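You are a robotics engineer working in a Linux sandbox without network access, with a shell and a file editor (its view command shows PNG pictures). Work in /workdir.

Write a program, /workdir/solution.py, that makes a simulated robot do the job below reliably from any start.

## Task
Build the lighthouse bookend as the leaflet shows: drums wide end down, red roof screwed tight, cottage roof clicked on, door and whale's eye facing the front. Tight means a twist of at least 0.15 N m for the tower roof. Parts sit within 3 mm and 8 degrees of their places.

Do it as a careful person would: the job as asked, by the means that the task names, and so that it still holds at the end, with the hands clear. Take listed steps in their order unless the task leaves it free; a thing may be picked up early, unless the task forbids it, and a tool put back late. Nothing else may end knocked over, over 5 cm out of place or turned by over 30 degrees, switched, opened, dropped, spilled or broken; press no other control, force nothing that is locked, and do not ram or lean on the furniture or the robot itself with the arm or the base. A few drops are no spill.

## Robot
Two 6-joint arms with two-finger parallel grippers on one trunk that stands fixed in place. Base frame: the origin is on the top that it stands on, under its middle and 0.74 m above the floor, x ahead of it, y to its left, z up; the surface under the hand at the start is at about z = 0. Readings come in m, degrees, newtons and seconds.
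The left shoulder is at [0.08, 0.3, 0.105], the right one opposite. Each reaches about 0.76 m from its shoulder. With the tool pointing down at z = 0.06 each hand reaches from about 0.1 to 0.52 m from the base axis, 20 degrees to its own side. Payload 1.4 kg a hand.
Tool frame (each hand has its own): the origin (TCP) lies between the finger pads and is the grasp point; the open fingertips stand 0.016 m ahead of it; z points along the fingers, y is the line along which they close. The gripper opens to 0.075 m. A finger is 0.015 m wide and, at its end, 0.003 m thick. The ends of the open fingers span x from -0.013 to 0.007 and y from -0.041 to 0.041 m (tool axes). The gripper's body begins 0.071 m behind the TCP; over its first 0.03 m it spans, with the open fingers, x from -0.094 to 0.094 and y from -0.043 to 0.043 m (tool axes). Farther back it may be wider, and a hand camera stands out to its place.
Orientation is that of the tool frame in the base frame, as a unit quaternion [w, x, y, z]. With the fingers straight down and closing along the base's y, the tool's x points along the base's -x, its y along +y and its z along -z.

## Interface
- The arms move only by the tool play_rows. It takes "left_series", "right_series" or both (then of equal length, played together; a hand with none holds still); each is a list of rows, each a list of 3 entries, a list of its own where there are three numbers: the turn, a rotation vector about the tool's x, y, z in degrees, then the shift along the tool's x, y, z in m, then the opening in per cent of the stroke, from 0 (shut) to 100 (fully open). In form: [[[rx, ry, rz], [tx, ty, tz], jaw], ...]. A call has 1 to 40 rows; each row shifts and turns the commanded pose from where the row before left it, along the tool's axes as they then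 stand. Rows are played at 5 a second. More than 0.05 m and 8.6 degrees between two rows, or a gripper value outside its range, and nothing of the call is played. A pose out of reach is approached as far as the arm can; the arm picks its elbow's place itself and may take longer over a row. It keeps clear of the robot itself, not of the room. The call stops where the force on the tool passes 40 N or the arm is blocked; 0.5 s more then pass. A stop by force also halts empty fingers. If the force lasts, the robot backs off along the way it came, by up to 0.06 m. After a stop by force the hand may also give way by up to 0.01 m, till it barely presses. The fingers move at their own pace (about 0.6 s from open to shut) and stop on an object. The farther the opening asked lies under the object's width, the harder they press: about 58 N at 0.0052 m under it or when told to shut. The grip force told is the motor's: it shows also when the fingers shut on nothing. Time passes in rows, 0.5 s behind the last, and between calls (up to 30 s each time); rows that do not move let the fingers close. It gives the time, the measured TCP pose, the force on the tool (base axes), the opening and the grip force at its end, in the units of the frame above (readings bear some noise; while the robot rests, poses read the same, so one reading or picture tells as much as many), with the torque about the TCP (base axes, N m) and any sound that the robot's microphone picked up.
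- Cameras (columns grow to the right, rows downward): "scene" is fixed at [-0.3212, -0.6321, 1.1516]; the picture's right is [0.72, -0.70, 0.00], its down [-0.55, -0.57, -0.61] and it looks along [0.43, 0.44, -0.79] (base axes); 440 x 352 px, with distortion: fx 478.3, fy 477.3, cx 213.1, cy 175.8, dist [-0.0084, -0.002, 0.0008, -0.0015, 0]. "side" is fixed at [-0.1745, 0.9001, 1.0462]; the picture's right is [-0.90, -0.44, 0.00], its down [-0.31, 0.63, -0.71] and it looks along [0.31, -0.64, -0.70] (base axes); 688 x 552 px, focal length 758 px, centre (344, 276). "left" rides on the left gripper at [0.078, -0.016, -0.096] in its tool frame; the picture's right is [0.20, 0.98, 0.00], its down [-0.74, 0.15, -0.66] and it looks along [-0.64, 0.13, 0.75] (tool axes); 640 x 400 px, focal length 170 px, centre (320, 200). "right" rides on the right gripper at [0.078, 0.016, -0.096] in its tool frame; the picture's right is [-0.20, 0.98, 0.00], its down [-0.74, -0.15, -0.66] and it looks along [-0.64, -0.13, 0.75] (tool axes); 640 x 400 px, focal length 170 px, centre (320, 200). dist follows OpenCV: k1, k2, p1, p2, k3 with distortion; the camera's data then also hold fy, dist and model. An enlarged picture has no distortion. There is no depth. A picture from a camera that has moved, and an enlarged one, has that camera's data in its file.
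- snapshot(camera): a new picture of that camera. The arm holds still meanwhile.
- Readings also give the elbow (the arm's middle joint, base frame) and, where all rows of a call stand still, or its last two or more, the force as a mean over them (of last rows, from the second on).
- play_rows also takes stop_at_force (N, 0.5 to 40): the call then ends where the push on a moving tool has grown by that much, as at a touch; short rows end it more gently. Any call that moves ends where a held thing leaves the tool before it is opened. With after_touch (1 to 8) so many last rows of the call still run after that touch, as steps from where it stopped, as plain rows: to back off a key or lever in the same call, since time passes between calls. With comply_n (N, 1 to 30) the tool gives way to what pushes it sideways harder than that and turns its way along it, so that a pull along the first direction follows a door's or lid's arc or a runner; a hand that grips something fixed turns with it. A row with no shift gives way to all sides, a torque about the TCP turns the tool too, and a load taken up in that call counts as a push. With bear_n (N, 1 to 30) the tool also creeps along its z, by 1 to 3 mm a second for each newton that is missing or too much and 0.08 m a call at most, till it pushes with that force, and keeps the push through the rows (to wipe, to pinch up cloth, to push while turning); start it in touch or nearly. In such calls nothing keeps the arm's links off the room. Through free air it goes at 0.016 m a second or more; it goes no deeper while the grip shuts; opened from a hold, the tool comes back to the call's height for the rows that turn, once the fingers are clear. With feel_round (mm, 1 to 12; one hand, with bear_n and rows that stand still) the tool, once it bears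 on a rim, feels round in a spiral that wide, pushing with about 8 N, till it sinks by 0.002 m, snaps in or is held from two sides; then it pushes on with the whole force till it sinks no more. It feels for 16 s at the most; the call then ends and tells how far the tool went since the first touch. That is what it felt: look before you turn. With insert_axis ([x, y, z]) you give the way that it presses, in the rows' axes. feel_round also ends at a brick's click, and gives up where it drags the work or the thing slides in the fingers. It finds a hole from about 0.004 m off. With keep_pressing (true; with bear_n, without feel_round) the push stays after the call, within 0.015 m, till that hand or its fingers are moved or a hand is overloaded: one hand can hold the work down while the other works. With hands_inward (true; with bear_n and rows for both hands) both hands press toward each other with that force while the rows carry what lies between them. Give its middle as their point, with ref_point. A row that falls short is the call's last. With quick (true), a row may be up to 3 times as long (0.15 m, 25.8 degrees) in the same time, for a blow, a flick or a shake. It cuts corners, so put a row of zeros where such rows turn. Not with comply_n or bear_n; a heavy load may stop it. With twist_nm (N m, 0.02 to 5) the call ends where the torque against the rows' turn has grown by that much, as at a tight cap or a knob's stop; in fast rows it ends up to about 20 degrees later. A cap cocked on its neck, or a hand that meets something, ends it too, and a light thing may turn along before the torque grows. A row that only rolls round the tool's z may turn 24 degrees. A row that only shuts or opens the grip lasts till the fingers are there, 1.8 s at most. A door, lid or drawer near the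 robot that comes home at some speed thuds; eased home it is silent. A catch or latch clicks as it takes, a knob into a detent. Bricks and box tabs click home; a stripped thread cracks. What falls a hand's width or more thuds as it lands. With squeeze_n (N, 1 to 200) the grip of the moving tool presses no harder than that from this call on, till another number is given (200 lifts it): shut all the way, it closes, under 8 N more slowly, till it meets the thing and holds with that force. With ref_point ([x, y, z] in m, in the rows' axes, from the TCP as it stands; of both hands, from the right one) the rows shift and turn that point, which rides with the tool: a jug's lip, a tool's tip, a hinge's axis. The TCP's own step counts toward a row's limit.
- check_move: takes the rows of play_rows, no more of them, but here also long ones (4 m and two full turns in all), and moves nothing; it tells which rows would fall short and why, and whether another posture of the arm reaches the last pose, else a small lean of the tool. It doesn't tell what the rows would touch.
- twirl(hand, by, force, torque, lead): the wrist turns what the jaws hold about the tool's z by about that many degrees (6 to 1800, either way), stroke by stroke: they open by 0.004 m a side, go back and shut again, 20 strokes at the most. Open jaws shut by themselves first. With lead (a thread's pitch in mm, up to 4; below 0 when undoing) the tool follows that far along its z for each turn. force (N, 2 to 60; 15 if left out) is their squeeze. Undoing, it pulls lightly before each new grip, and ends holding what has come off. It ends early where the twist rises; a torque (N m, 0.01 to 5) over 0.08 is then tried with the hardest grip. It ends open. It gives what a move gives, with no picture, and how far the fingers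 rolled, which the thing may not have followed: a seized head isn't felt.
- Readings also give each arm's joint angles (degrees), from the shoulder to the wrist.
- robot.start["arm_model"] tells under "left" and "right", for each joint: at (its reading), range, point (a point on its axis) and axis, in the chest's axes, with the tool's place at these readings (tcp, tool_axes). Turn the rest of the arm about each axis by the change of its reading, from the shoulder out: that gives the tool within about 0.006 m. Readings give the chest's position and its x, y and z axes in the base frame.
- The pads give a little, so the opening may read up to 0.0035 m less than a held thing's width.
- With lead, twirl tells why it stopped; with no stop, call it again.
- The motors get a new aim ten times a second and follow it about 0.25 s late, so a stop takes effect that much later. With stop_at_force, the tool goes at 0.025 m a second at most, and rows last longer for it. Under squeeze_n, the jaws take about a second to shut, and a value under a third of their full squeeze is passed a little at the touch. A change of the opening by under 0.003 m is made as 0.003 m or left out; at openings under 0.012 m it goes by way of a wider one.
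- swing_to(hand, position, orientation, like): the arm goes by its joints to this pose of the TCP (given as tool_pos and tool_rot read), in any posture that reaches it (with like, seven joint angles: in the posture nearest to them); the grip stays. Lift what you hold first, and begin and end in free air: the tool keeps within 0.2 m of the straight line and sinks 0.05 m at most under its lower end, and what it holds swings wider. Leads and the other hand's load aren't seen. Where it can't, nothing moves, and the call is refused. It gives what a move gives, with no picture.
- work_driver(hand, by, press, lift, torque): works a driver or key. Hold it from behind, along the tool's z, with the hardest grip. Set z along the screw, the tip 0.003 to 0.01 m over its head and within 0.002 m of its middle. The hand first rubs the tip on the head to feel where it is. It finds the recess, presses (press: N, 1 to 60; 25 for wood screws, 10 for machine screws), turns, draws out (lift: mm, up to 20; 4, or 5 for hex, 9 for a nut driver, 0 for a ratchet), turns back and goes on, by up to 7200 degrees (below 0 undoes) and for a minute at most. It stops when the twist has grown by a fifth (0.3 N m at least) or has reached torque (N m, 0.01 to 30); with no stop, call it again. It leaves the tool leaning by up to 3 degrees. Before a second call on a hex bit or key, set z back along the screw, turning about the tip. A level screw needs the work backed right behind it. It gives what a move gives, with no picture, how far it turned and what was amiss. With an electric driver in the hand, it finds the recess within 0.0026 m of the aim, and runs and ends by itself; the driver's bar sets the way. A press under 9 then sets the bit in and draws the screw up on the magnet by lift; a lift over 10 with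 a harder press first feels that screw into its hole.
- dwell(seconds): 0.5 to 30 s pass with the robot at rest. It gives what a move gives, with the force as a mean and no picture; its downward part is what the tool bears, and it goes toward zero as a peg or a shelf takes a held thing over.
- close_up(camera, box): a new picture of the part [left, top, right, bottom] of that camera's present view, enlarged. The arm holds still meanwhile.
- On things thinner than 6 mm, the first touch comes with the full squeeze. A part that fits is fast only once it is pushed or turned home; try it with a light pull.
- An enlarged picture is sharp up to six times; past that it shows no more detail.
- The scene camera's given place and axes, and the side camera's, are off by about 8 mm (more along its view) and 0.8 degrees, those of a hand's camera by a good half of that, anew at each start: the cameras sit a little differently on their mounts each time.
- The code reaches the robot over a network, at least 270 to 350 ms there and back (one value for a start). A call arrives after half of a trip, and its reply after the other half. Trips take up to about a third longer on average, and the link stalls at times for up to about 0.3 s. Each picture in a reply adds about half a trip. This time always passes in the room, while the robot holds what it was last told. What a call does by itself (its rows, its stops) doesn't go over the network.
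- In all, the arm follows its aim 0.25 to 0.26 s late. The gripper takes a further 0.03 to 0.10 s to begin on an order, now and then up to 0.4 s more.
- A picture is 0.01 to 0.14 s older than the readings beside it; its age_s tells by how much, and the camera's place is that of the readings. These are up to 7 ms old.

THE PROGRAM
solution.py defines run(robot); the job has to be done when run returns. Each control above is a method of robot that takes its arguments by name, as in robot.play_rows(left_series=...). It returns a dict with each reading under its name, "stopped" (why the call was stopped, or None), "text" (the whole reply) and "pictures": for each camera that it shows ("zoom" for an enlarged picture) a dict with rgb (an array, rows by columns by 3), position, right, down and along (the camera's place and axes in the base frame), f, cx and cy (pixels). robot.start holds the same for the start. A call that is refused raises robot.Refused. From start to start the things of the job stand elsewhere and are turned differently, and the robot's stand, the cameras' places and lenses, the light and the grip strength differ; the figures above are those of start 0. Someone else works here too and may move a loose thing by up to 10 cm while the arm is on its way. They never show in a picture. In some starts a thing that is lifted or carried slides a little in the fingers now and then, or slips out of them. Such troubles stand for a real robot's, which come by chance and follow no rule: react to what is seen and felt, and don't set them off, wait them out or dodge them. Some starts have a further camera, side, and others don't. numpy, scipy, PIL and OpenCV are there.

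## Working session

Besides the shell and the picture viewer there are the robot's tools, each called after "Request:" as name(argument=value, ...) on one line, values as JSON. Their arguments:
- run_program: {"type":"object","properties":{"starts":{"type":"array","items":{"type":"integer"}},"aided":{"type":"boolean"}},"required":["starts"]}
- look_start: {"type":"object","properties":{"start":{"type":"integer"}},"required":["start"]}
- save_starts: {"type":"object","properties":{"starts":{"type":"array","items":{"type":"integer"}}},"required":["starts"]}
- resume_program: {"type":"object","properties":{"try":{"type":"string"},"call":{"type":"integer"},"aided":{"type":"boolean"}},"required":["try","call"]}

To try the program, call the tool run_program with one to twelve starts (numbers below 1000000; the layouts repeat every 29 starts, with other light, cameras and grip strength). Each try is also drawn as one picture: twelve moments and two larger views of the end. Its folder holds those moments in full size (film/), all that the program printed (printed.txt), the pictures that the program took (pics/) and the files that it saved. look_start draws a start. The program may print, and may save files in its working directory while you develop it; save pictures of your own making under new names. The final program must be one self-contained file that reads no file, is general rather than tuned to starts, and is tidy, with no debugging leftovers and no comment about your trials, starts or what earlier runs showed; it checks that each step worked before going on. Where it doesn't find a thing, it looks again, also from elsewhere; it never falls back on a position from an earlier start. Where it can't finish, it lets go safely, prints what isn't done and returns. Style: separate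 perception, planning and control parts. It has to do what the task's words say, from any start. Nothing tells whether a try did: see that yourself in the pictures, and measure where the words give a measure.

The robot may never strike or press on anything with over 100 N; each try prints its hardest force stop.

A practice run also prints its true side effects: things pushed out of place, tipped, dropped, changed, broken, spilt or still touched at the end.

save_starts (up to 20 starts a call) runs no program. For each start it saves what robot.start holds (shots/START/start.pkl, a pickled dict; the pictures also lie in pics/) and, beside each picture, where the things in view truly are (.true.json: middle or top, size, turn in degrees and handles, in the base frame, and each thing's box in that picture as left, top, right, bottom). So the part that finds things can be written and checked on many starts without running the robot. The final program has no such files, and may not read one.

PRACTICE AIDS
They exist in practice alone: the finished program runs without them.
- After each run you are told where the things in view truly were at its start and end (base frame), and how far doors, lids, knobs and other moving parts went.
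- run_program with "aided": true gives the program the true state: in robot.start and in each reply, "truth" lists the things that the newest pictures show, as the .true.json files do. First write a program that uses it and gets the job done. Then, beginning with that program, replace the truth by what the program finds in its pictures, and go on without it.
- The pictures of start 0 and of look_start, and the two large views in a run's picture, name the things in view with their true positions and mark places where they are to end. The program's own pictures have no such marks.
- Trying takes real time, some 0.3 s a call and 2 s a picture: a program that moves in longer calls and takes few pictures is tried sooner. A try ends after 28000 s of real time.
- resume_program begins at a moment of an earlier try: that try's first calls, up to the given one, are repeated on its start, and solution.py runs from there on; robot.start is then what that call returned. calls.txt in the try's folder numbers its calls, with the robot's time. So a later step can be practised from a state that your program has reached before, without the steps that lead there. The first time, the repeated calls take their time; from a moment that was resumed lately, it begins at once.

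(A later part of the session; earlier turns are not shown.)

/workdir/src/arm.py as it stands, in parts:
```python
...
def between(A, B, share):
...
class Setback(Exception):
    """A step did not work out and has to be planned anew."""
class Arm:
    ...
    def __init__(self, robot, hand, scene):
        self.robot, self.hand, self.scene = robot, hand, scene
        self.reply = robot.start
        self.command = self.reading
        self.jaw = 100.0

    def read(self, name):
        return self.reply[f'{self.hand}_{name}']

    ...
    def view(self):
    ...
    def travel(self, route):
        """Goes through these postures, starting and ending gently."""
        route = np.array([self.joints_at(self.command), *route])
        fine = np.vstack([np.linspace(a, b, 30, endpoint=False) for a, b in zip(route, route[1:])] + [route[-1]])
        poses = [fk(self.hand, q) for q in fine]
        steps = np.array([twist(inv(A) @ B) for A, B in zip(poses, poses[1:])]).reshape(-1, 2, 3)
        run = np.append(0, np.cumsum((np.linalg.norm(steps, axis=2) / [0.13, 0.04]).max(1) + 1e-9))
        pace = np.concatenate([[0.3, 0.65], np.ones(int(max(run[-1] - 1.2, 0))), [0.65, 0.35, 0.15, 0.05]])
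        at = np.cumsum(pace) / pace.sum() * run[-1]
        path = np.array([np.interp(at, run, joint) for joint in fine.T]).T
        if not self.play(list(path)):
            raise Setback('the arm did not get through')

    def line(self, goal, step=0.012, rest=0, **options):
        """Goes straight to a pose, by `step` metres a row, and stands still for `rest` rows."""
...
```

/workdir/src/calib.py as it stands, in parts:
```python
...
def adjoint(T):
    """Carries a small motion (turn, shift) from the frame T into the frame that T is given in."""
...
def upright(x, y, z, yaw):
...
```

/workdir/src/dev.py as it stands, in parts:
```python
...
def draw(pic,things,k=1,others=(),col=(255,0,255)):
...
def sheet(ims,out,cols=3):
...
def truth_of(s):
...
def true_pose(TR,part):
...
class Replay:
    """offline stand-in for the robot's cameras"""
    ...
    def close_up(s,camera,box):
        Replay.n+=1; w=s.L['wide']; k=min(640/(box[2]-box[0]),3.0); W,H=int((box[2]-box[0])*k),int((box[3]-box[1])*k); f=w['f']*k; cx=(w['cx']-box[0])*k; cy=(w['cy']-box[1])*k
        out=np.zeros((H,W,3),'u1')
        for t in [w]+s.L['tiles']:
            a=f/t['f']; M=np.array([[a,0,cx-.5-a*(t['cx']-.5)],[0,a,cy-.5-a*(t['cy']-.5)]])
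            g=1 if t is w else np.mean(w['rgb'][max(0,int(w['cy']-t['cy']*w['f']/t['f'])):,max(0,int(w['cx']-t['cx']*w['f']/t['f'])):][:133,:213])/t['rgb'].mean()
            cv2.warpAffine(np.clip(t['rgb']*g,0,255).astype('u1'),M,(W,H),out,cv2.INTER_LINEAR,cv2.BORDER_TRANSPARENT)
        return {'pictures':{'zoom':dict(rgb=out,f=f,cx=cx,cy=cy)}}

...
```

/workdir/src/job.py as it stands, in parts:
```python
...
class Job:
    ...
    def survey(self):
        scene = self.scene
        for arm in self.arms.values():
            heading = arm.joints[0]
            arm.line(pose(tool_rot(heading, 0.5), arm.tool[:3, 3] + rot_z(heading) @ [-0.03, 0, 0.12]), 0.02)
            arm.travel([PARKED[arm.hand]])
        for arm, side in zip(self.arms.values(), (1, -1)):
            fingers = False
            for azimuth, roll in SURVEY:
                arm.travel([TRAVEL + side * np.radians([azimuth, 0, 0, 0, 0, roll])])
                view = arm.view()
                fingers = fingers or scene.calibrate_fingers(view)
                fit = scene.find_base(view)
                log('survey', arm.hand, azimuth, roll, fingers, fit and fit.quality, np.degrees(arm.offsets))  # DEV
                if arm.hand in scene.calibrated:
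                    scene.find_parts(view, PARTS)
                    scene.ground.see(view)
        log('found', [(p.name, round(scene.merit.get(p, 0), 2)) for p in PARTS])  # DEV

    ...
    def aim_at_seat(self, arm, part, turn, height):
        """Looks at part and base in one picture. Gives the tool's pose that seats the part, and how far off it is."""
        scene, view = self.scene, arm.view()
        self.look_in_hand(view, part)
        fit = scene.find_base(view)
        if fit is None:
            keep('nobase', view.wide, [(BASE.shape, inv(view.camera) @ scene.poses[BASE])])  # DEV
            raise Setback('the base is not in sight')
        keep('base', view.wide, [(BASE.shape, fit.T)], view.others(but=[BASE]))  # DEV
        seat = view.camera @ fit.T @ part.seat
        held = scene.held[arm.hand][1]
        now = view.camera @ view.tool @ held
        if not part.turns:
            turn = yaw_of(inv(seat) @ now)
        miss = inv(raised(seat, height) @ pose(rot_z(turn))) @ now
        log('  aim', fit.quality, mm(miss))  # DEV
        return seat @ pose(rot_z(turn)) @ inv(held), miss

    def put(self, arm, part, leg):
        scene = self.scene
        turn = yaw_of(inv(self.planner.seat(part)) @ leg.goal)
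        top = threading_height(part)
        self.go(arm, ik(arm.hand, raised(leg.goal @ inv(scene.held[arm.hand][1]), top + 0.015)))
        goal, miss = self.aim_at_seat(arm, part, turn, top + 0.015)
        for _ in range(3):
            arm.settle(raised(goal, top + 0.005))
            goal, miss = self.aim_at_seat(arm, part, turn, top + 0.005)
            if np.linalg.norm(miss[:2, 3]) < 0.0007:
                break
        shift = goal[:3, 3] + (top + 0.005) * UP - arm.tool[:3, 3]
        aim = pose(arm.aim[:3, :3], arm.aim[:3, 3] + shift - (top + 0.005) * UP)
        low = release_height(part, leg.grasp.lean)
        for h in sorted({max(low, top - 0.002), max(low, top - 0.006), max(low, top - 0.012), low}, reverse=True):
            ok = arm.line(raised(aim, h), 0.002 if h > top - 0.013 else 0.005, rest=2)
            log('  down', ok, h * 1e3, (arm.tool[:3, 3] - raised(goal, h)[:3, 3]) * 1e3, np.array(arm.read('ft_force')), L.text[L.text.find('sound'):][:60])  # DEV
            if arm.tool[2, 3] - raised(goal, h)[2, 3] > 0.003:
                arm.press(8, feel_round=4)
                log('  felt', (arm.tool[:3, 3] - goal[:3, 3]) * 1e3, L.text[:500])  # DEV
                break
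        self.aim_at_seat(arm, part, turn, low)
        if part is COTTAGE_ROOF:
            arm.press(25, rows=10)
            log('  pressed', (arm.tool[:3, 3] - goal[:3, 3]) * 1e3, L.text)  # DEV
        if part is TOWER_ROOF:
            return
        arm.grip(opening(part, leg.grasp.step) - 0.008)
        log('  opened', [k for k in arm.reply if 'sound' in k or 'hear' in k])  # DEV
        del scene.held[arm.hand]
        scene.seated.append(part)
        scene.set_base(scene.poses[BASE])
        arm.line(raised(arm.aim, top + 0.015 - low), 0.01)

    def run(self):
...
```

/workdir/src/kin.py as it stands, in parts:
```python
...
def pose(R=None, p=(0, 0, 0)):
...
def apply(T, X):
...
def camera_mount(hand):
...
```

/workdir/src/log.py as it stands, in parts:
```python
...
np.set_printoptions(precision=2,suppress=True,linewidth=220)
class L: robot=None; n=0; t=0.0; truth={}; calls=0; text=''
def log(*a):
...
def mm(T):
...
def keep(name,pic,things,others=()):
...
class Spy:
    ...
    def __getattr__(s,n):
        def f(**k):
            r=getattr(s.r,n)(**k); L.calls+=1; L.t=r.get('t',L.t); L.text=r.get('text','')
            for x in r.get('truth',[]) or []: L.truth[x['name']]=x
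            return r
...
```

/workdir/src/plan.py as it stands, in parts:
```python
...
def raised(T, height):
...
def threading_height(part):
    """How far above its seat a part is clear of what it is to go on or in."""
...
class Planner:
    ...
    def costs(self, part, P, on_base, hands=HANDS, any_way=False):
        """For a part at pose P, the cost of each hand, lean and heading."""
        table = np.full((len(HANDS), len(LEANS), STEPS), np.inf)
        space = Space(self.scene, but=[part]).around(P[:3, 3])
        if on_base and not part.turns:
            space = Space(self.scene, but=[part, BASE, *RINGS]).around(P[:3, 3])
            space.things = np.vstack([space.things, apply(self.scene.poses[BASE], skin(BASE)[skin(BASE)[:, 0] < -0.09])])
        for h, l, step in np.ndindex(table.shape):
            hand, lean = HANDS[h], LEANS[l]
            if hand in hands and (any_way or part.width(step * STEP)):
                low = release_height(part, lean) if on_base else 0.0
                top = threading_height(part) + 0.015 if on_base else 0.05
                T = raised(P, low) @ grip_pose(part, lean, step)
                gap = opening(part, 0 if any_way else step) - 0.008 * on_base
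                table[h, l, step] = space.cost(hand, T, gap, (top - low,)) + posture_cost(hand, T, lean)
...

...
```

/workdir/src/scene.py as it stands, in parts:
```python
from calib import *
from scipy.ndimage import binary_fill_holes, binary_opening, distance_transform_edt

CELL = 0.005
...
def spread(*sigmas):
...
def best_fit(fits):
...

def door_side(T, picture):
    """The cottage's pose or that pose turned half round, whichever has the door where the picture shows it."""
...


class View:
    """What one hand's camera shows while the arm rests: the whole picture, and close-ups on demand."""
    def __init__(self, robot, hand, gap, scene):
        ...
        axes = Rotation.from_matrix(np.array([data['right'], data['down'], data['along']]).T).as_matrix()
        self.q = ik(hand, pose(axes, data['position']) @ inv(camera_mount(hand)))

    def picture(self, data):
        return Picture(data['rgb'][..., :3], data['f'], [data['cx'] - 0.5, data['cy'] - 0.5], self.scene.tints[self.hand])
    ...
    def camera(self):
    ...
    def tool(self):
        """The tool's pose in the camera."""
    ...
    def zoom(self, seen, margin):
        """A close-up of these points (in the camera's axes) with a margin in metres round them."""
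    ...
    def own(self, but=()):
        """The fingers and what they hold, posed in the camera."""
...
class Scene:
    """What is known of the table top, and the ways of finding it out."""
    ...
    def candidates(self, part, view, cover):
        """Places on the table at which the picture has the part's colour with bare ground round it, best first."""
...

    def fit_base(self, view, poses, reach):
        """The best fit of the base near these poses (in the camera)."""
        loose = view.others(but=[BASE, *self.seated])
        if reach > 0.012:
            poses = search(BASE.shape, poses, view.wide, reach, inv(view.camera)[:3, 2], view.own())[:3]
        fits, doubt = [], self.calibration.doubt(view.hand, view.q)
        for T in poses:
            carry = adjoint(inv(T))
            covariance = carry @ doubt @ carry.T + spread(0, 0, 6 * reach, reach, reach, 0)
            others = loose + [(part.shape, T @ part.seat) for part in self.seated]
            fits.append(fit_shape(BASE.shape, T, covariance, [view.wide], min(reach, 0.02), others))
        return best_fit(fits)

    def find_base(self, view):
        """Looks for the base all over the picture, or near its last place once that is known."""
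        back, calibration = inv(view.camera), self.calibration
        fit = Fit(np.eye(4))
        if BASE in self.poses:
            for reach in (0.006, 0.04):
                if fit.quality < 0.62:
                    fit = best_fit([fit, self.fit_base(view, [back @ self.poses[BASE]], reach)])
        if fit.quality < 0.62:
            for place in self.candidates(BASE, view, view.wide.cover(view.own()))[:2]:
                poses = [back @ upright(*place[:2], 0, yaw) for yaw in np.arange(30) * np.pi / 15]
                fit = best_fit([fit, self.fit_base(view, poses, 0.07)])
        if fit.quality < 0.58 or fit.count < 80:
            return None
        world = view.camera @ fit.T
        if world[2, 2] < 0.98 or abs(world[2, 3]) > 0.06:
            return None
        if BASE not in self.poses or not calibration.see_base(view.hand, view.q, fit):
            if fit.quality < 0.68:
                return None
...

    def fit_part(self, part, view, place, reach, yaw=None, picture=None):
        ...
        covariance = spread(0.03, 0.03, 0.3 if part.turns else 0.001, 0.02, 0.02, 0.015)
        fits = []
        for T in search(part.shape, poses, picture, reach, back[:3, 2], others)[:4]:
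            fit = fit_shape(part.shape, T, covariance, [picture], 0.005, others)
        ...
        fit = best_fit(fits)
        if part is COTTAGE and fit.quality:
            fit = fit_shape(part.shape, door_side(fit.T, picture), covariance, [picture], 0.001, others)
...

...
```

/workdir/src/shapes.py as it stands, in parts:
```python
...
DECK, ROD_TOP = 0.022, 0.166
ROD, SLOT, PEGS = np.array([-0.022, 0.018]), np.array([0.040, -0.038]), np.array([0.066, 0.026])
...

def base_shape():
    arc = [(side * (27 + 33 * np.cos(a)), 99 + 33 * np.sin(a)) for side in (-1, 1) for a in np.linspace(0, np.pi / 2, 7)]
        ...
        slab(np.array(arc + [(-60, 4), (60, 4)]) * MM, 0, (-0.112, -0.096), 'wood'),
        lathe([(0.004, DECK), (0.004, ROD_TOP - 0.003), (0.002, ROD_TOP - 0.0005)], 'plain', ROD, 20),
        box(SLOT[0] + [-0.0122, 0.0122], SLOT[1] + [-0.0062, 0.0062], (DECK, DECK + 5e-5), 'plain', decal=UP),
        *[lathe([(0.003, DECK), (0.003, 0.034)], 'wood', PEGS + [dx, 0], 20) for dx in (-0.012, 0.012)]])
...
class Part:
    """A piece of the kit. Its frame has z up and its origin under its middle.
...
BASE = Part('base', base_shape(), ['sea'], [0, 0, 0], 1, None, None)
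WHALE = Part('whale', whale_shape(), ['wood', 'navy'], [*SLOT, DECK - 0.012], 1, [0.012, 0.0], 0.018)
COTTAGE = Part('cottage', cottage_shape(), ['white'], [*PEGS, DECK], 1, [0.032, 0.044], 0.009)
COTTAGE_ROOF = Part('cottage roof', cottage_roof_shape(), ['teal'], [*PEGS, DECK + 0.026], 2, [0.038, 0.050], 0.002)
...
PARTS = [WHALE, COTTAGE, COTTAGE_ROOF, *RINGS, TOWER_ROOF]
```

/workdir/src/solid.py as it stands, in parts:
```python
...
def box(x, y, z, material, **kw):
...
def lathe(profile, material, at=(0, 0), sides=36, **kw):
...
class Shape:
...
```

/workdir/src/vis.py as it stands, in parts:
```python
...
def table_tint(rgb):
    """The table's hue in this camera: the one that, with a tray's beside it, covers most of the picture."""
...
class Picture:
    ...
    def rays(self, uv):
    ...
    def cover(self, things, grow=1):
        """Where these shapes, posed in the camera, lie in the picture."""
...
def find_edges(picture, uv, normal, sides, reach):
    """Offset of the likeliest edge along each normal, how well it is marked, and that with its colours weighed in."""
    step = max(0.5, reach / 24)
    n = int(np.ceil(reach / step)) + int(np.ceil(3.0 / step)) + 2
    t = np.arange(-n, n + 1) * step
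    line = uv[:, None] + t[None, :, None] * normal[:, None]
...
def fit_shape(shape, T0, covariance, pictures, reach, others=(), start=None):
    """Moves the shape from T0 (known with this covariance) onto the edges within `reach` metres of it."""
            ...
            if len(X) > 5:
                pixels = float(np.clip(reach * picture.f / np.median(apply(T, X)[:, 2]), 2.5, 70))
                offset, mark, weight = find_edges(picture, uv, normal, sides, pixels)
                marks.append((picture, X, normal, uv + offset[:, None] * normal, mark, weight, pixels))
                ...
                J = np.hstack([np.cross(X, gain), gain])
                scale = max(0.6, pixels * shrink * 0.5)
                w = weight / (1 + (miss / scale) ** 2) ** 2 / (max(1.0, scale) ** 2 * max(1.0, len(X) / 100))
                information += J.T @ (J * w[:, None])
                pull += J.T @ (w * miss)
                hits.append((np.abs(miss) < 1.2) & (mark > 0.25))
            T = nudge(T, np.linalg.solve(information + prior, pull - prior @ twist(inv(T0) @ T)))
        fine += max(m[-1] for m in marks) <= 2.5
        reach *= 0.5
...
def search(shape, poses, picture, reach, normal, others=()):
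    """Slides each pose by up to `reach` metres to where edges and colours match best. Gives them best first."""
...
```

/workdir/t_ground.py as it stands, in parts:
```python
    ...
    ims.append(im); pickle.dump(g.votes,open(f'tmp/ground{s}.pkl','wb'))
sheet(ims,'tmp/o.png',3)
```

```bash
cd /workdir; python - <<'E'
s=open('src/log.py').read()
s=s.replace("calls=0; text=''","calls=0; text=''; pics=0")
s=s.replace("L.calls+=1;","L.calls+=1; L.pics+=n in('snapshot','close_up');")
s+='''
def record(view,gap):
    sc=view.scene
    with open('views.pkl','ab') as f: pickle.dump(dict(pic=L.pics-1,call=L.calls,hand=view.hand,gap=gap,cal=(sc.calibration.state,sc.calibration.covariance),tints=sc.tints,poses={p.name:T for p,T in sc.poses.items()},held={h:(p.name,T) for h,(p,T) in sc.held.items()},seated=[p.name for p in sc.seated],calibrated=sc.calibrated,truth=L.truth),f)
def tru(name):
    t=L.truth.get({'base':'bookend base','whale':'toy whale','cottage':'toy cottage'}.get(name,name))
    return '' if not t else 'true %s %s'%(t['centre'],t.get('yaw'))
'''
open('src/log.py','w').write(s)
s=open('src/scene.py').read()
s=s.replace("from calib import *\n","from calib import *\nfrom log import *  # DEV\n")
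s=s.replace("@ inv(camera_mount(hand)))\n","@ inv(camera_mount(hand)))\n        record(self, gap)  # DEV\n")
open('src/scene.py','w').write(s)
s=open('src/dev.py').read()
s+='''
import scene as _scene, log as _log, os
BY={p.name:p for p in [BASE]+PARTS}
def offline():
    _scene.record=lambda *a:None; _scene.log=lambda *a:None; _scene.keep=lambda *a:None
def records(run):
    run=glob.glob(f'/workdir/runs/{run}*')[0]; out=[]
    files=[f for f in sorted(glob.glob(run+'/pics/*.png'),key=lambda f:int(os.path.basename(f).split('_')[0])) if not os.path.basename(f).startswith('000')]
    with open(run+'/views.pkl','rb') as f:
        while True:
            try: out.append(pickle.load(f))
            except EOFError: break
    for a,b in zip(out,out[1:]+[dict(pic=len(files))]): a['files']=files[a['pic']:b['pic']]
    return out
def load_pic(f):
    d=json.load(open(f[:-3]+'json')); d['rgb']=cv2.imread(f)[...,::-1]; return d
def load_view(r):
    offline(); sc=Scene(); sc.calibration.state,sc.calibration.covariance=r['cal']; sc.tints=dict(r['tints']); sc.poses={BY[n]:T for n,T in r['poses'].items()}
    sc.held={h:(BY[n],T) for h,(n,T) in r['held'].items()}; sc.seated=[BY[n] for n in r['seated']]; sc.calibrated=set(r['calibrated'])
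    P=[load_pic(f) for f in r['files']]
    return View(Replay(dict(wide=P[0],tiles=sorted(P[1:],key=lambda p:p['f']))),r['hand'],r['gap'],sc),sc
def at_call(run,call):
    return load_view([r for r in records(run) if r['call']<=call][-1])
'''
s=s.replace("k=min(640/(box[2]-box[0]),3.0)","k=min(640/(box[2]-box[0]),max([3.0]+[t['f']/w['f'] for t in s.L['tiles']]))").replace("[:133,:213]","[:int(400*w['f']/t['f']),:int(640*w['f']/t['f'])]")
open('src/dev.py','w').write(s)

s=open('src/vis.py').read()
s=s.replace('''    step = max(0.5, reach / 24)
    n = int(np.ceil(reach / step)) + int(np.ceil(3.0 / step)) + 2
''','''    step, reach = max(0.5, np.median(reach) / 24), reach[:, None]
    n = int(np.ceil(reach.max() / step)) + int(np.ceil(3.0 / step)) + 2
''')
s=s.replace('''                pixels = float(np.clip(reach * picture.f / np.median(apply(T, X)[:, 2]), 2.5, 70))
''','''                depth = apply(T, X)[:, 2]
                pixels = np.clip(reach * picture.f / np.maximum(depth, 0.4 * np.median(depth)), 2.5, 70)
''')
s=s.replace('''                scale = max(0.6, pixels * shrink * 0.5)
                w = weight / (1 + (miss / scale) ** 2) ** 2 / (max(1.0, scale) ** 2 * max(1.0, len(X) / 100))
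''','''                grain = np.maximum(1.0, 0.0002 * picture.f / seen[:, 2])
                scale = np.maximum(0.6 * grain, pixels * shrink * 0.5)
                w = weight / (1 + (miss / scale) ** 2) ** 2 / (np.maximum(grain, scale) ** 2 * max(1.0, len(X) / 100))
''').replace("hits.append((np.abs(miss) < 1.2) & (mark > 0.25))","hits.append((np.abs(miss) < 1.2 * grain) & (mark > 0.25))")
s=s.replace("fine += max(m[-1] for m in marks) <= 2.5","fine += max(np.median(m[-1]) for m in marks) <= 2.5")
open('src/vis.py','w').write(s)

s=open('src/shapes.py').read()
s=s.replace("def base_shape():","def base_shape(rod=True):").replace('''        lathe([(0.004, DECK), (0.004, ROD_TOP - 0.003), (0.002, ROD_TOP - 0.0005)], 'plain', ROD, 20),
''','''        *[lathe([(0.004, DECK), (0.004, ROD_TOP - 0.003), (0.002, ROD_TOP - 0.0005)], 'plain', ROD, 20)] * rod,
''')
s=s.replace("WHALE = Part(","BARE_BASE = base_shape(rod=False)\nWHALE = Part(")
open('src/shapes.py','w').write(s)
E
cat > tmp/stand.py <<'E'
import sys; sys.path.insert(0,'/workdir/src')
from dev import *
offline()
# whale look of start 23: measure the stand
import glob
fs=sorted(glob.glob('/workdir/runs/012_start23/pics/*.png')); print([f[-14:] for f in fs[-26:-18]])
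E
python tmp/stand.py; python - <<'E'
import json,glob
for s in (0,1,23): 
    for t in json.load(open(glob.glob(f'/workdir/shots/{s}/pics/*scene.true.json')[0]))['things']:
        if 'whale' in t['name'] or 'island' in t['name']: print(t)
E
```

```text
['/068_right.png', '/071_right.png', '/073_right.png', 's/074_zoom.png', '/077_right.png', 's/078_zoom.png', '/084_right.png', 's/085_zoom.png']
{'name': 'toy whale', 'centre': [0.234, -0.399, 0.027], 'size': [0.061, 0.012, 0.038], 'yaw': -101.0, 'tilt': 0, 'foot_top_z': [0.008, 0.046], 'box': [302, 259, 322, 277]}
{'name': 'island tray', 'centre': [0.324, -0.359, 0.01], 'size': [0.27, 0.31, 0.02], 'yaw': -101.0, 'tilt': 0, 'foot_top_z': [0.0, 0.02], 'box': [245, 182, 398, 313]}
{'name': 'toy whale', 'centre': [0.245, -0.404, 0.025], 'size': [0.061, 0.012, 0.038], 'yaw': 13.0, 'tilt': 0, 'foot_top_z': [0.006, 0.044], 'box': [240, 115, 254, 125]}
{'name': 'island tray', 'centre': [0.315, -0.38, 0.01], 'size': [0.27, 0.31, 0.02], 'yaw': -81.0, 'tilt': 0, 'foot_top_z': [0.0, 0.02], 'box': [184, 95, 264, 155]}
{'name': 'toy whale', 'centre': [0.234, -0.309, 0.027], 'size': [0.061, 0.012, 0.038], 'yaw': -92.0, 'tilt': 0, 'foot_top_z': [0.008, 0.046], 'box': [318, 108, 337, 125]}
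{'name': 'island tray', 'centre': [0.317, -0.255, 0.01], 'size': [0.27, 0.31, 0.02], 'yaw': -92.0, 'tilt': 0, 'foot_top_z': [0.0, 0.02], 'box': [231, 68, 354, 169]}
```

```bash
cd /workdir; cat > tmp/stand.py <<'E'
import sys; sys.path.insert(0,'/workdir/src')
from dev import *
offline()
ims=[]
for f,s,c in (('012_start23/pics/074_zoom.png',23,[(182,84),(321,58),(358,250),(250,272)]),('012_start12/pics/072_zoom.png',12,[(266,46),(414,77),(350,261),(240,242)])):
    d=load_pic('runs/'+f); w=load_pic('runs/'+f.replace('074_zoom','073_right').replace('072_zoom','071_left'))
    pic=Picture(d['rgb'],d['f'],[d['cx']-.5,d['cy']-.5],table_tint(w['rgb'][:240].astype('f4')))
    C=pose(np.array([d['right'],d['down'],d['along']]).T,d['position']); T0=inv(C)@true_pose(truth_of(s),WHALE)
    fits=[fit_shape(WHALE.shape,T0@pose(None,[x,y,0]),spread(.04,.04,.1,.02,.02,.02),[pic],.005) for x in np.arange(-.015,.016,.005) for y in np.arange(-.015,.016,.005)]
    b=best_fit(fits); print(np.sort([f.quality for f in fits])[::-1][:12]); Ti=inv(b.T); r=pic.rays(np.array(c,float))@Ti[:3,:3].T
    print((Ti[:3,3]+r*((0.012-Ti[2,3])/r[:,2])[:,None])*1e3)
    ims.append(draw(pic,[(WHALE.shape,b.T),(Shape([box((-.026,.026),(-.016,.016),(-.002,.012),'wood')]),b.T)]))
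sheet(ims,'tmp/o.png',2)
E
python tmp/stand.py
```

```text
[0.95 0.95 0.95 0.95 0.95 0.94 0.54 0.48 0.48 0.45 0.43 0.43]
[[-30.24 -16.87  12.  ]
 [-28.71  18.16  12.  ]
 [ 28.08  17.73  12.  ]
 [ 28.58 -17.48  12.  ]]
[0.98 0.98 0.81 0.68 0.6  0.6  0.6  0.6  0.56 0.53 0.52 0.52]
[[-30.18 -17.93  12.  ]
 [-30.68  17.11  12.  ]
 [ 29.02  17.32  12.  ]
 [ 29.17 -17.77  12.  ]]
```

View /workdir/tmp/o.png

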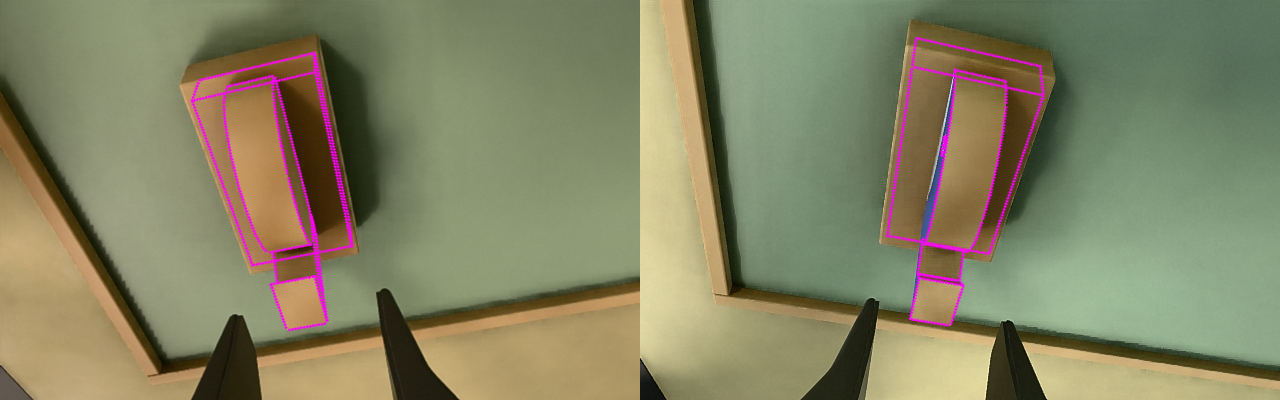

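```bash
cd /workdir; python - <<'E'
s=open('src/shapes.py').read()
s=s.replace("COTTAGE = Part(","WHALE_IN_STAND = Shape([*WHALE.shape.solids, box((-0.03, 0.03), (-0.018, 0.018), (-0.002, 0.012), 'wood')])\nCOTTAGE = Part(")
open('src/shapes.py','w').write(s)
s=open('src/scene.py').read()
s=s.replace('''def door_side(''','''def polish(fit_from, starts, shift, turn, enough=0.85):
    """The best fit from these starts and, failing a good one, from poses round the best."""
    best = Fit(starts[0]) if starts else Fit(np.eye(4))
    for T in starts:
        if best.quality < enough:
            best = best_fit([best, fit_from(T)])
    centre = best.T
    for k, angle in enumerate(np.array([0, 4, 2, 6, 1, 5, 3, 7]) * np.pi / 4):
        if shift and 0.25 < best.quality < enough:
            moved = centre @ upright(shift * np.cos(angle), shift * np.sin(angle), 0, turn * (k % 3 - 1))
            best = best_fit([best, fit_from(moved)])
    return best


def door_side(''')
a=s.index("    def fit_base(self"); b=s.index("        if fit.quality < 0.58 or fit.count < 80:")
s=s[:a]+'''    def fit_base(self, view, poses, reach):
        """The best fit of the base within `reach` of these poses (in the camera)."""
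        loose, doubt = view.others(but=[BASE, *self.seated]), self.calibration.doubt(view.hand, view.q)
        if reach > 0.02:
            poses = search(BASE.shape, poses, view.wide, reach, inv(view.camera)[:3, 2], view.own())[:3]
        pictures = [view.zoom(apply(T, BASE.shape.points), 0.02) for T in poses[:1]]

        def fit_from(T):
            carry = adjoint(inv(T))
            covariance = carry @ doubt @ carry.T + spread(0, 0, 6 * reach, reach, reach, 0)
            others = loose + [(part.shape, T @ part.seat) for part in self.seated]
            rough = fit_shape(BARE_BASE, T, covariance, pictures, min(reach, 0.016), others).T
            others = loose + [(part.shape, rough @ part.seat) for part in self.seated]
            return fit_shape(BASE.shape, T, covariance, pictures, 0.003, others, start=rough)

        return polish(fit_from, poses, 0.009, 0.0, 0.8)

    def find_base(self, view):
        """Looks for the base near its last place and, failing that, all over the picture."""
        back, calibration = inv(view.camera), self.calibration
        fit = Fit(np.eye(4))
        if BASE in self.poses:
            for reach in (0.008, 0.04):
                if fit.quality < 0.7:
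                    fit = best_fit([fit, self.fit_base(view, [back @ self.poses[BASE]], reach)])
        if fit.quality < 0.7:
            for place in self.candidates(BASE, view, view.wide.cover(view.own()))[:2]:
                poses = [back @ upright(*place[:2], 0, yaw) for yaw in np.arange(30) * np.pi / 15]
                fit = best_fit([fit, self.fit_base(view, poses, 0.07)])
'''+s[b:]
s=s.replace("if fit.quality < 0.58 or fit.count < 80:","if fit.quality < 0.66 or fit.count < 80:").replace("if fit.quality < 0.68:","if fit.quality < 0.75:")
a=s.index("        fits = []\n        for T in search(part.shape"); b=s.index("        if part is COTTAGE and fit.quality:")
s=s[:a]+'''
        def fit_from(T):
            fit = fit_shape(part.shape, T, covariance, [picture], 0.005, others)
            world = view.camera @ fit.T
            standing = abs(world[2, 3] - 0.004) < 0.007 + 0.04 * view.camera[2, 3] and world[2, 2] > 0.98
            return fit if standing else Fit(T)

        shapes = [part.shape, WHALE_IN_STAND] if part is WHALE else [part.shape]
        starts = [T for shape in shapes for T in search(shape, poses, picture, reach, back[:3, 2], others)[:3]]
        near = np.linalg.norm(poses[0][:3, 3]) < 0.25
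        fit = polish(fit_from, starts, 0.005 * near, 0.12 * bool(part.turns))
'''+s[b:]
open('src/scene.py','w').write(s)

s=open('src/arm.py').read()
s=s.replace('''        self.jaw = 100.0
''','''        self.trust = 8
        self.jaw = 100.0
''')
s=s.replace('''                self.command = self.reading
            if cut:
                return False
        return True
''','''                self.command, self.trust = self.reading, 0
            if 'bear_n' in options or cut: log('   extra', extra(self.reply))  # DEV
            if cut:
                return False
        return True

    def recall(self):
        """The robot's own aim is lost after a stop; in free air the readings tell where it lies."""
        self.trust = min(self.trust + 1, 8)
        self.command = between(self.command, self.reading, 1 / self.trust)
''')
s=s.replace('''            raise Setback('the arm did not get through')
''','''            raise Setback('the arm did not get through')
        self.recall()
''')
open('src/arm.py','w').write(s)
s=open('src/log.py').read()
s+='''
def extra(r):
    return {k:v for k,v in r.items() if not k.startswith(('left_','right_','chest')) and k not in('t','text','pictures','truth') and v is not None}
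'''
open('src/log.py','w').write(s)
s=open('src/job.py').read()
s=s.replace("log('  felt', (arm.tool[:3, 3] - goal[:3, 3]) * 1e3, L.text[:500])","log('  felt', (arm.tool[:3, 3] - goal[:3, 3]) * 1e3)").replace(" * 1e3, L.text)"," * 1e3)").replace(", L.text[L.text.find('sound'):][:60])",", extra(arm.reply))")
s=s.replace("[k for k in arm.reply if 'sound' in k or 'hear' in k]","extra(arm.reply)")
s=s.replace("log('  aim', fit.quality, mm(miss))","log('  aim', fit.quality, mm(miss), tru('base'), tru(part.name))")
s=s.replace("[(p.name, round(scene.merit.get(p, 0), 2)) for p in PARTS]","np.array([scene.merit.get(p, 0) for p in PARTS])")
s=s.replace('''top + 0.015)))
        goal, miss = self.aim_at_seat(arm, part, turn, top + 0.015)
''','''top + 0.025)))
        goal, miss = self.aim_at_seat(arm, part, turn, top + 0.025)
''')
s=s.replace("keep('base', view.wide,","keep('base', view.last,")
s=s.replace('''        arm.line(raised(arm.aim, top + 0.015 - low), 0.01)
''','''        arm.line(raised(arm.aim, top + 0.025 - low), 0.01)
        arm.recall()
''')
open('src/job.py','w').write(s)
s=open('src/plan.py').read()
s=s.replace("threading_height(part) + 0.015 if on_base","threading_height(part) + 0.025 if on_base")
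open('src/plan.py','w').write(s)
E
sed -i 's/^for s in/offline()\nfor s in/' t_survey.py; export OMP_NUM_THREADS=1; (python t_survey.py 29 32 34 37 40 > tmp/a.txt 2>&1 & python t_survey.py 44 47 48 50 52 56 > tmp/b.txt 2>&1; wait); cat tmp/a.txt tmp/b.txt
```

```text
29 11s 53 2 [[0.12, -0.32], [0.1, -0.32]] 0.91 0.93 0.96 - - 0.93 0.95 0.96 0.97 - - 0.95
     7/1°(0.00) 8/0°(0.78) 12/-0°(0.54) 10/1°(0.76) 3(0.53) 5(0.66) 5(0.64) 5(0.61) 5(0.58) 8(0.50) 6(0.63) 6(0.67)
32 6s 39 2 [[0.02, -0.21], [0.01, -0.21]] 0.86 0.93 0.87 0.86 0.89 0.86 0.99 0.99 - 0.67 - 0.95
     24/3°(0.00) 3/3°(0.54) 5/-178°(0.62) 9/6°(0.71) 21(0.65) 42(0.57) 37(0.63) 31(0.60) 41(0.52) 47(0.51) 34(0.53) 41(0.65)
34 11s 60 2 [[0.06, -0.31], [0.03, -0.26]] 0.94 0.98 0.91 0.73 - 0.92 0.90 1.00 0.86 0.82 - 0.88
     5/-2°(0.00) 7/-1°(0.76) 11/178°(0.57) 13/-2°(0.51) 2(0.59) 19(0.67) 17(0.63) 15(0.68) 12(0.64) 14(0.58) 17(0.60) 20(0.70)
37 8s 48 2 [[0.07, -0.31], [0.07, -0.31]] 0.87 0.81 0.91 0.86 0.87 0.88 - 0.99 - - - 0.92
     4/-1°(0.00) 9/-2°(0.70) 8/-2°(0.73) 9/-2°(0.63) 1(0.71) 4(0.55) 3(0.60) 6(0.61) 3(0.55) 13(0.59) 5(0.62) 5(0.67)
40 6s 46 2 [[0.09, -0.31], [0.07, -0.29]] 0.92 0.88 0.85 1.00 - 0.92 0.91 0.94 - 0.71 - 0.91
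     5/-1°(0.00) 8/-1°(0.64) 7/-2°(0.70) 8/-2°(0.57) 5(0.58) 4(0.58) 4(0.63) 1(0.67) 5(0.55) 5(0.58) 2(0.55) 3(0.71)
44 6s 38 2 [[0.08, -0.27], [0.07, -0.27]] 0.91 0.87 0.86 0.84 - 0.90 0.91 0.88 0.80 1.00 - 0.91
     2/1°(0.00) 10/-1°(0.48) 8/-0°(0.51) 5/2°(0.70) 4(0.59) 4(0.68) 3(0.63) 3(0.63) 4(0.65) 11(0.51) 3(0.65) 4(0.67)
47 6s 45 2 [[0.12, -0.32], [0.11, -0.32]] 0.91 0.92 0.82 0.89 0.85 0.86 0.92 0.93 - - - 0.93
     12/-2°(0.00) 14/-1°(0.66) 10/-2°(0.75) 13/-3°(0.71) 21(0.53) 20(0.59) 17(0.58) 14(0.71) 18(0.50) 16(0.62) 17(0.63) 19(0.69)
48 12s 60 2 [[0.06, -0.27], [0.13, -0.3]] - - 0.79 - - 0.80 0.86 1.00 0.92 0.79 - 0.85
     100/0°(0.00) 10/-0°(0.69) 8/-0°(0.78) 8/-0°(0.73) 15(0.66) 24(0.67) 25(0.59) 24(0.66) 20(0.69) 20(0.58) 29(0.61) 29(0.62)
50 9s 48 2 [[0.08, -0.21], [0.04, -0.2]] 0.90 0.92 0.92 0.75 - 0.89 0.91 0.94 0.87 - - 0.86
     2/1°(0.00) 7/2°(0.79) 14/0°(0.50) 11/3°(0.56) 2(0.58) 6(0.59) 4(0.59) 3(0.64) 5(0.56) 9(0.68) 5(0.58) 7(0.66)
52 8s 46 2 [[0.05, -0.29], [0.08, -0.31]] 0.90 0.84 0.87 0.76 - 0.90 0.98 0.97 0.87 0.75 - 0.98
     5/-1°(0.00) 9/-1°(0.75) 11/-2°(0.65) 11/-3°(0.58) 3(0.63) 10(0.65) 8(0.55) 6(0.69) 7(0.60) 6(0.63) 9(0.58) 11(0.69)
56 6s 49 2 [[0.07, -0.29], [0.04, -0.26]] 0.84 0.83 0.88 0.88 0.84 0.82 0.97 - - 0.70 - 0.96
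     1/-0°(0.00) 4/-1°(0.73) 3/-0°(0.70) 4/-1°(0.65) 2(0.65) 3(0.57) 3(0.64) 3(0.61) 3(0.54) 4(0.63) 4(0.51) 3(0.68)
```

Request:
run_program(starts=[12,23], aided=true)

```text
start 12: the program ran to its end; ended at 666 s after 451 calls; force stops 0; side effects: bookend dome is still touched; picture: runs/013_start12/film.png
truly, at the start (base frame, m): bookend base middle [0.358, 0.242, 0.083], turned 98.0 degrees; rock disc middle [0.21, 0.163, 0.007], turned -69.0 degrees; large red drum middle [0.272, 0.601, 0.018], turned -91.0 degrees; large white drum middle [0.252, 0.523, 0.018], turned 146.0 degrees; small red drum middle [0.268, 0.441, 0.016], turned -117.0 degrees; small white drum middle [0.182, 0.602, 0.016], turned -91.0 degrees; gallery disc middle [0.192, 0.437, 0.012], turned 49.0 degrees; lantern drum middle [0.361, 0.472, 0.016], turned -91.0 degrees; toy cottage middle [0.27, -0.001, 0.023], turned 123.0 degrees; toy whale middle [0.232, -0.124, 0.027], turned -99.0 degrees; tower roof middle [0.362, 0.558, 0.022], turned -91.0 degrees; cottage roof middle [0.359, -0.025, 0.017], turned -99.0 degrees; tower tray middle [0.272, 0.516, 0.006], turned -91.0 degrees; island tray middle [0.32, -0.079, 0.01], turned -99.0 degrees
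truly, at the end (base frame, m): bookend base middle [0.358, 0.242, 0.083], turned 98.0 degrees; rock disc middle [0.343, 0.217, 0.031], turned -92.0 degrees; large red drum middle [0.343, 0.217, 0.05], turned -170.0 degrees; large white drum middle [0.344, 0.217, 0.074], turned 81.0 degrees; small red drum middle [0.343, 0.217, 0.096], turned -167.0 degrees; small white drum middle [0.344, 0.217, 0.116], turned 172.0 degrees; gallery disc middle [0.343, 0.218, 0.131], turned -61.0 degrees; lantern drum middle [0.343, 0.218, 0.147], turned -158.0 degrees; toy cottage middle [0.368, 0.313, 0.04], turned 99.0 degrees; toy whale middle [0.39, 0.289, 0.031], turned 98.0 degrees; tower roof middle [0.343, 0.218, 0.176], turned -165.0 degrees; cottage roof middle [0.336, 0.307, 0.043], turned -81.0 degrees; lighthouse bookend leaflet middle [0.59, 0.357, 0.133], turned -90.0 degrees; island tray middle [0.32, -0.079, 0.01], turned -99.0 degrees; tower tray middle [0.272, 0.516, 0.006], turned -91.0 degrees

start 23: the program ran to its end; ended at 733 s after 501 calls; force stops 1, the hardest at 40 N; side effects: bookend dome is still touched; picture: runs/013_start23/film.png
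truly, at the start (base frame, m): bookend base middle [0.318, 0.007, 0.083], turned -4.0 degrees; rock disc middle [0.135, 0.151, 0.007], turned 65.0 degrees; large red drum middle [0.328, 0.435, 0.018], turned -91.0 degrees; large white drum middle [0.314, 0.36, 0.018], turned -125.0 degrees; small red drum middle [0.325, 0.265, 0.016], turned -91.0 degrees; small white drum middle [0.259, 0.431, 0.016], turned 9.0 degrees; gallery disc middle [0.211, 0.368, 0.012], turned 25.0 degrees; lantern drum middle [0.406, 0.303, 0.016], turned -168.0 degrees; toy cottage middle [0.228, -0.2, 0.023], turned 86.0 degrees; toy whale middle [0.234, -0.309, 0.027], turned -92.0 degrees; tower roof middle [0.404, 0.397, 0.022], turned -10.0 degrees; cottage roof middle [0.349, -0.196, 0.017], turned -92.0 degrees; tower tray middle [0.326, 0.35, 0.006], turned -91.0 degrees; island tray middle [0.317, -0.255, 0.01], turned -92.0 degrees; lighthouse bookend leaflet middle [0.608, 0.036, 0.133], turned -90.0 degrees
truly, at the end (base frame, m): bookend base middle [0.318, 0.007, 0.083], turned -4.0 degrees; rock disc middle [0.298, 0.026, 0.031], turned -7.0 degrees; large red drum middle [0.297, 0.026, 0.05], turned -168.0 degrees; large white drum middle [0.298, 0.026, 0.074], turned -176.0 degrees; small red drum middle [0.298, 0.026, 0.096], turned -140.0 degrees; small white drum middle [0.297, 0.026, 0.116], turned -71.0 degrees; gallery disc middle [0.298, 0.026, 0.131], turned 5.0 degrees; lantern drum middle [0.298, 0.026, 0.147], turned 132.0 degrees; toy cottage middle [0.386, 0.029, 0.041], turned -4.0 degrees; toy whale middle [0.358, -0.034, 0.031], turned -4.0 degrees; tower roof middle [0.297, 0.026, 0.176], turned -84.0 degrees; cottage roof middle [0.386, 0.029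, 0.061], turned -3.0 degrees; lighthouse bookend leaflet middle [0.608, 0.036, 0.133], turned -90.0 degrees; island tray middle [0.317, -0.255, 0.01], turned -92.0 degrees; tower tray middle [0.326, 0.35, 0.006], turned -91.0 degrees
```

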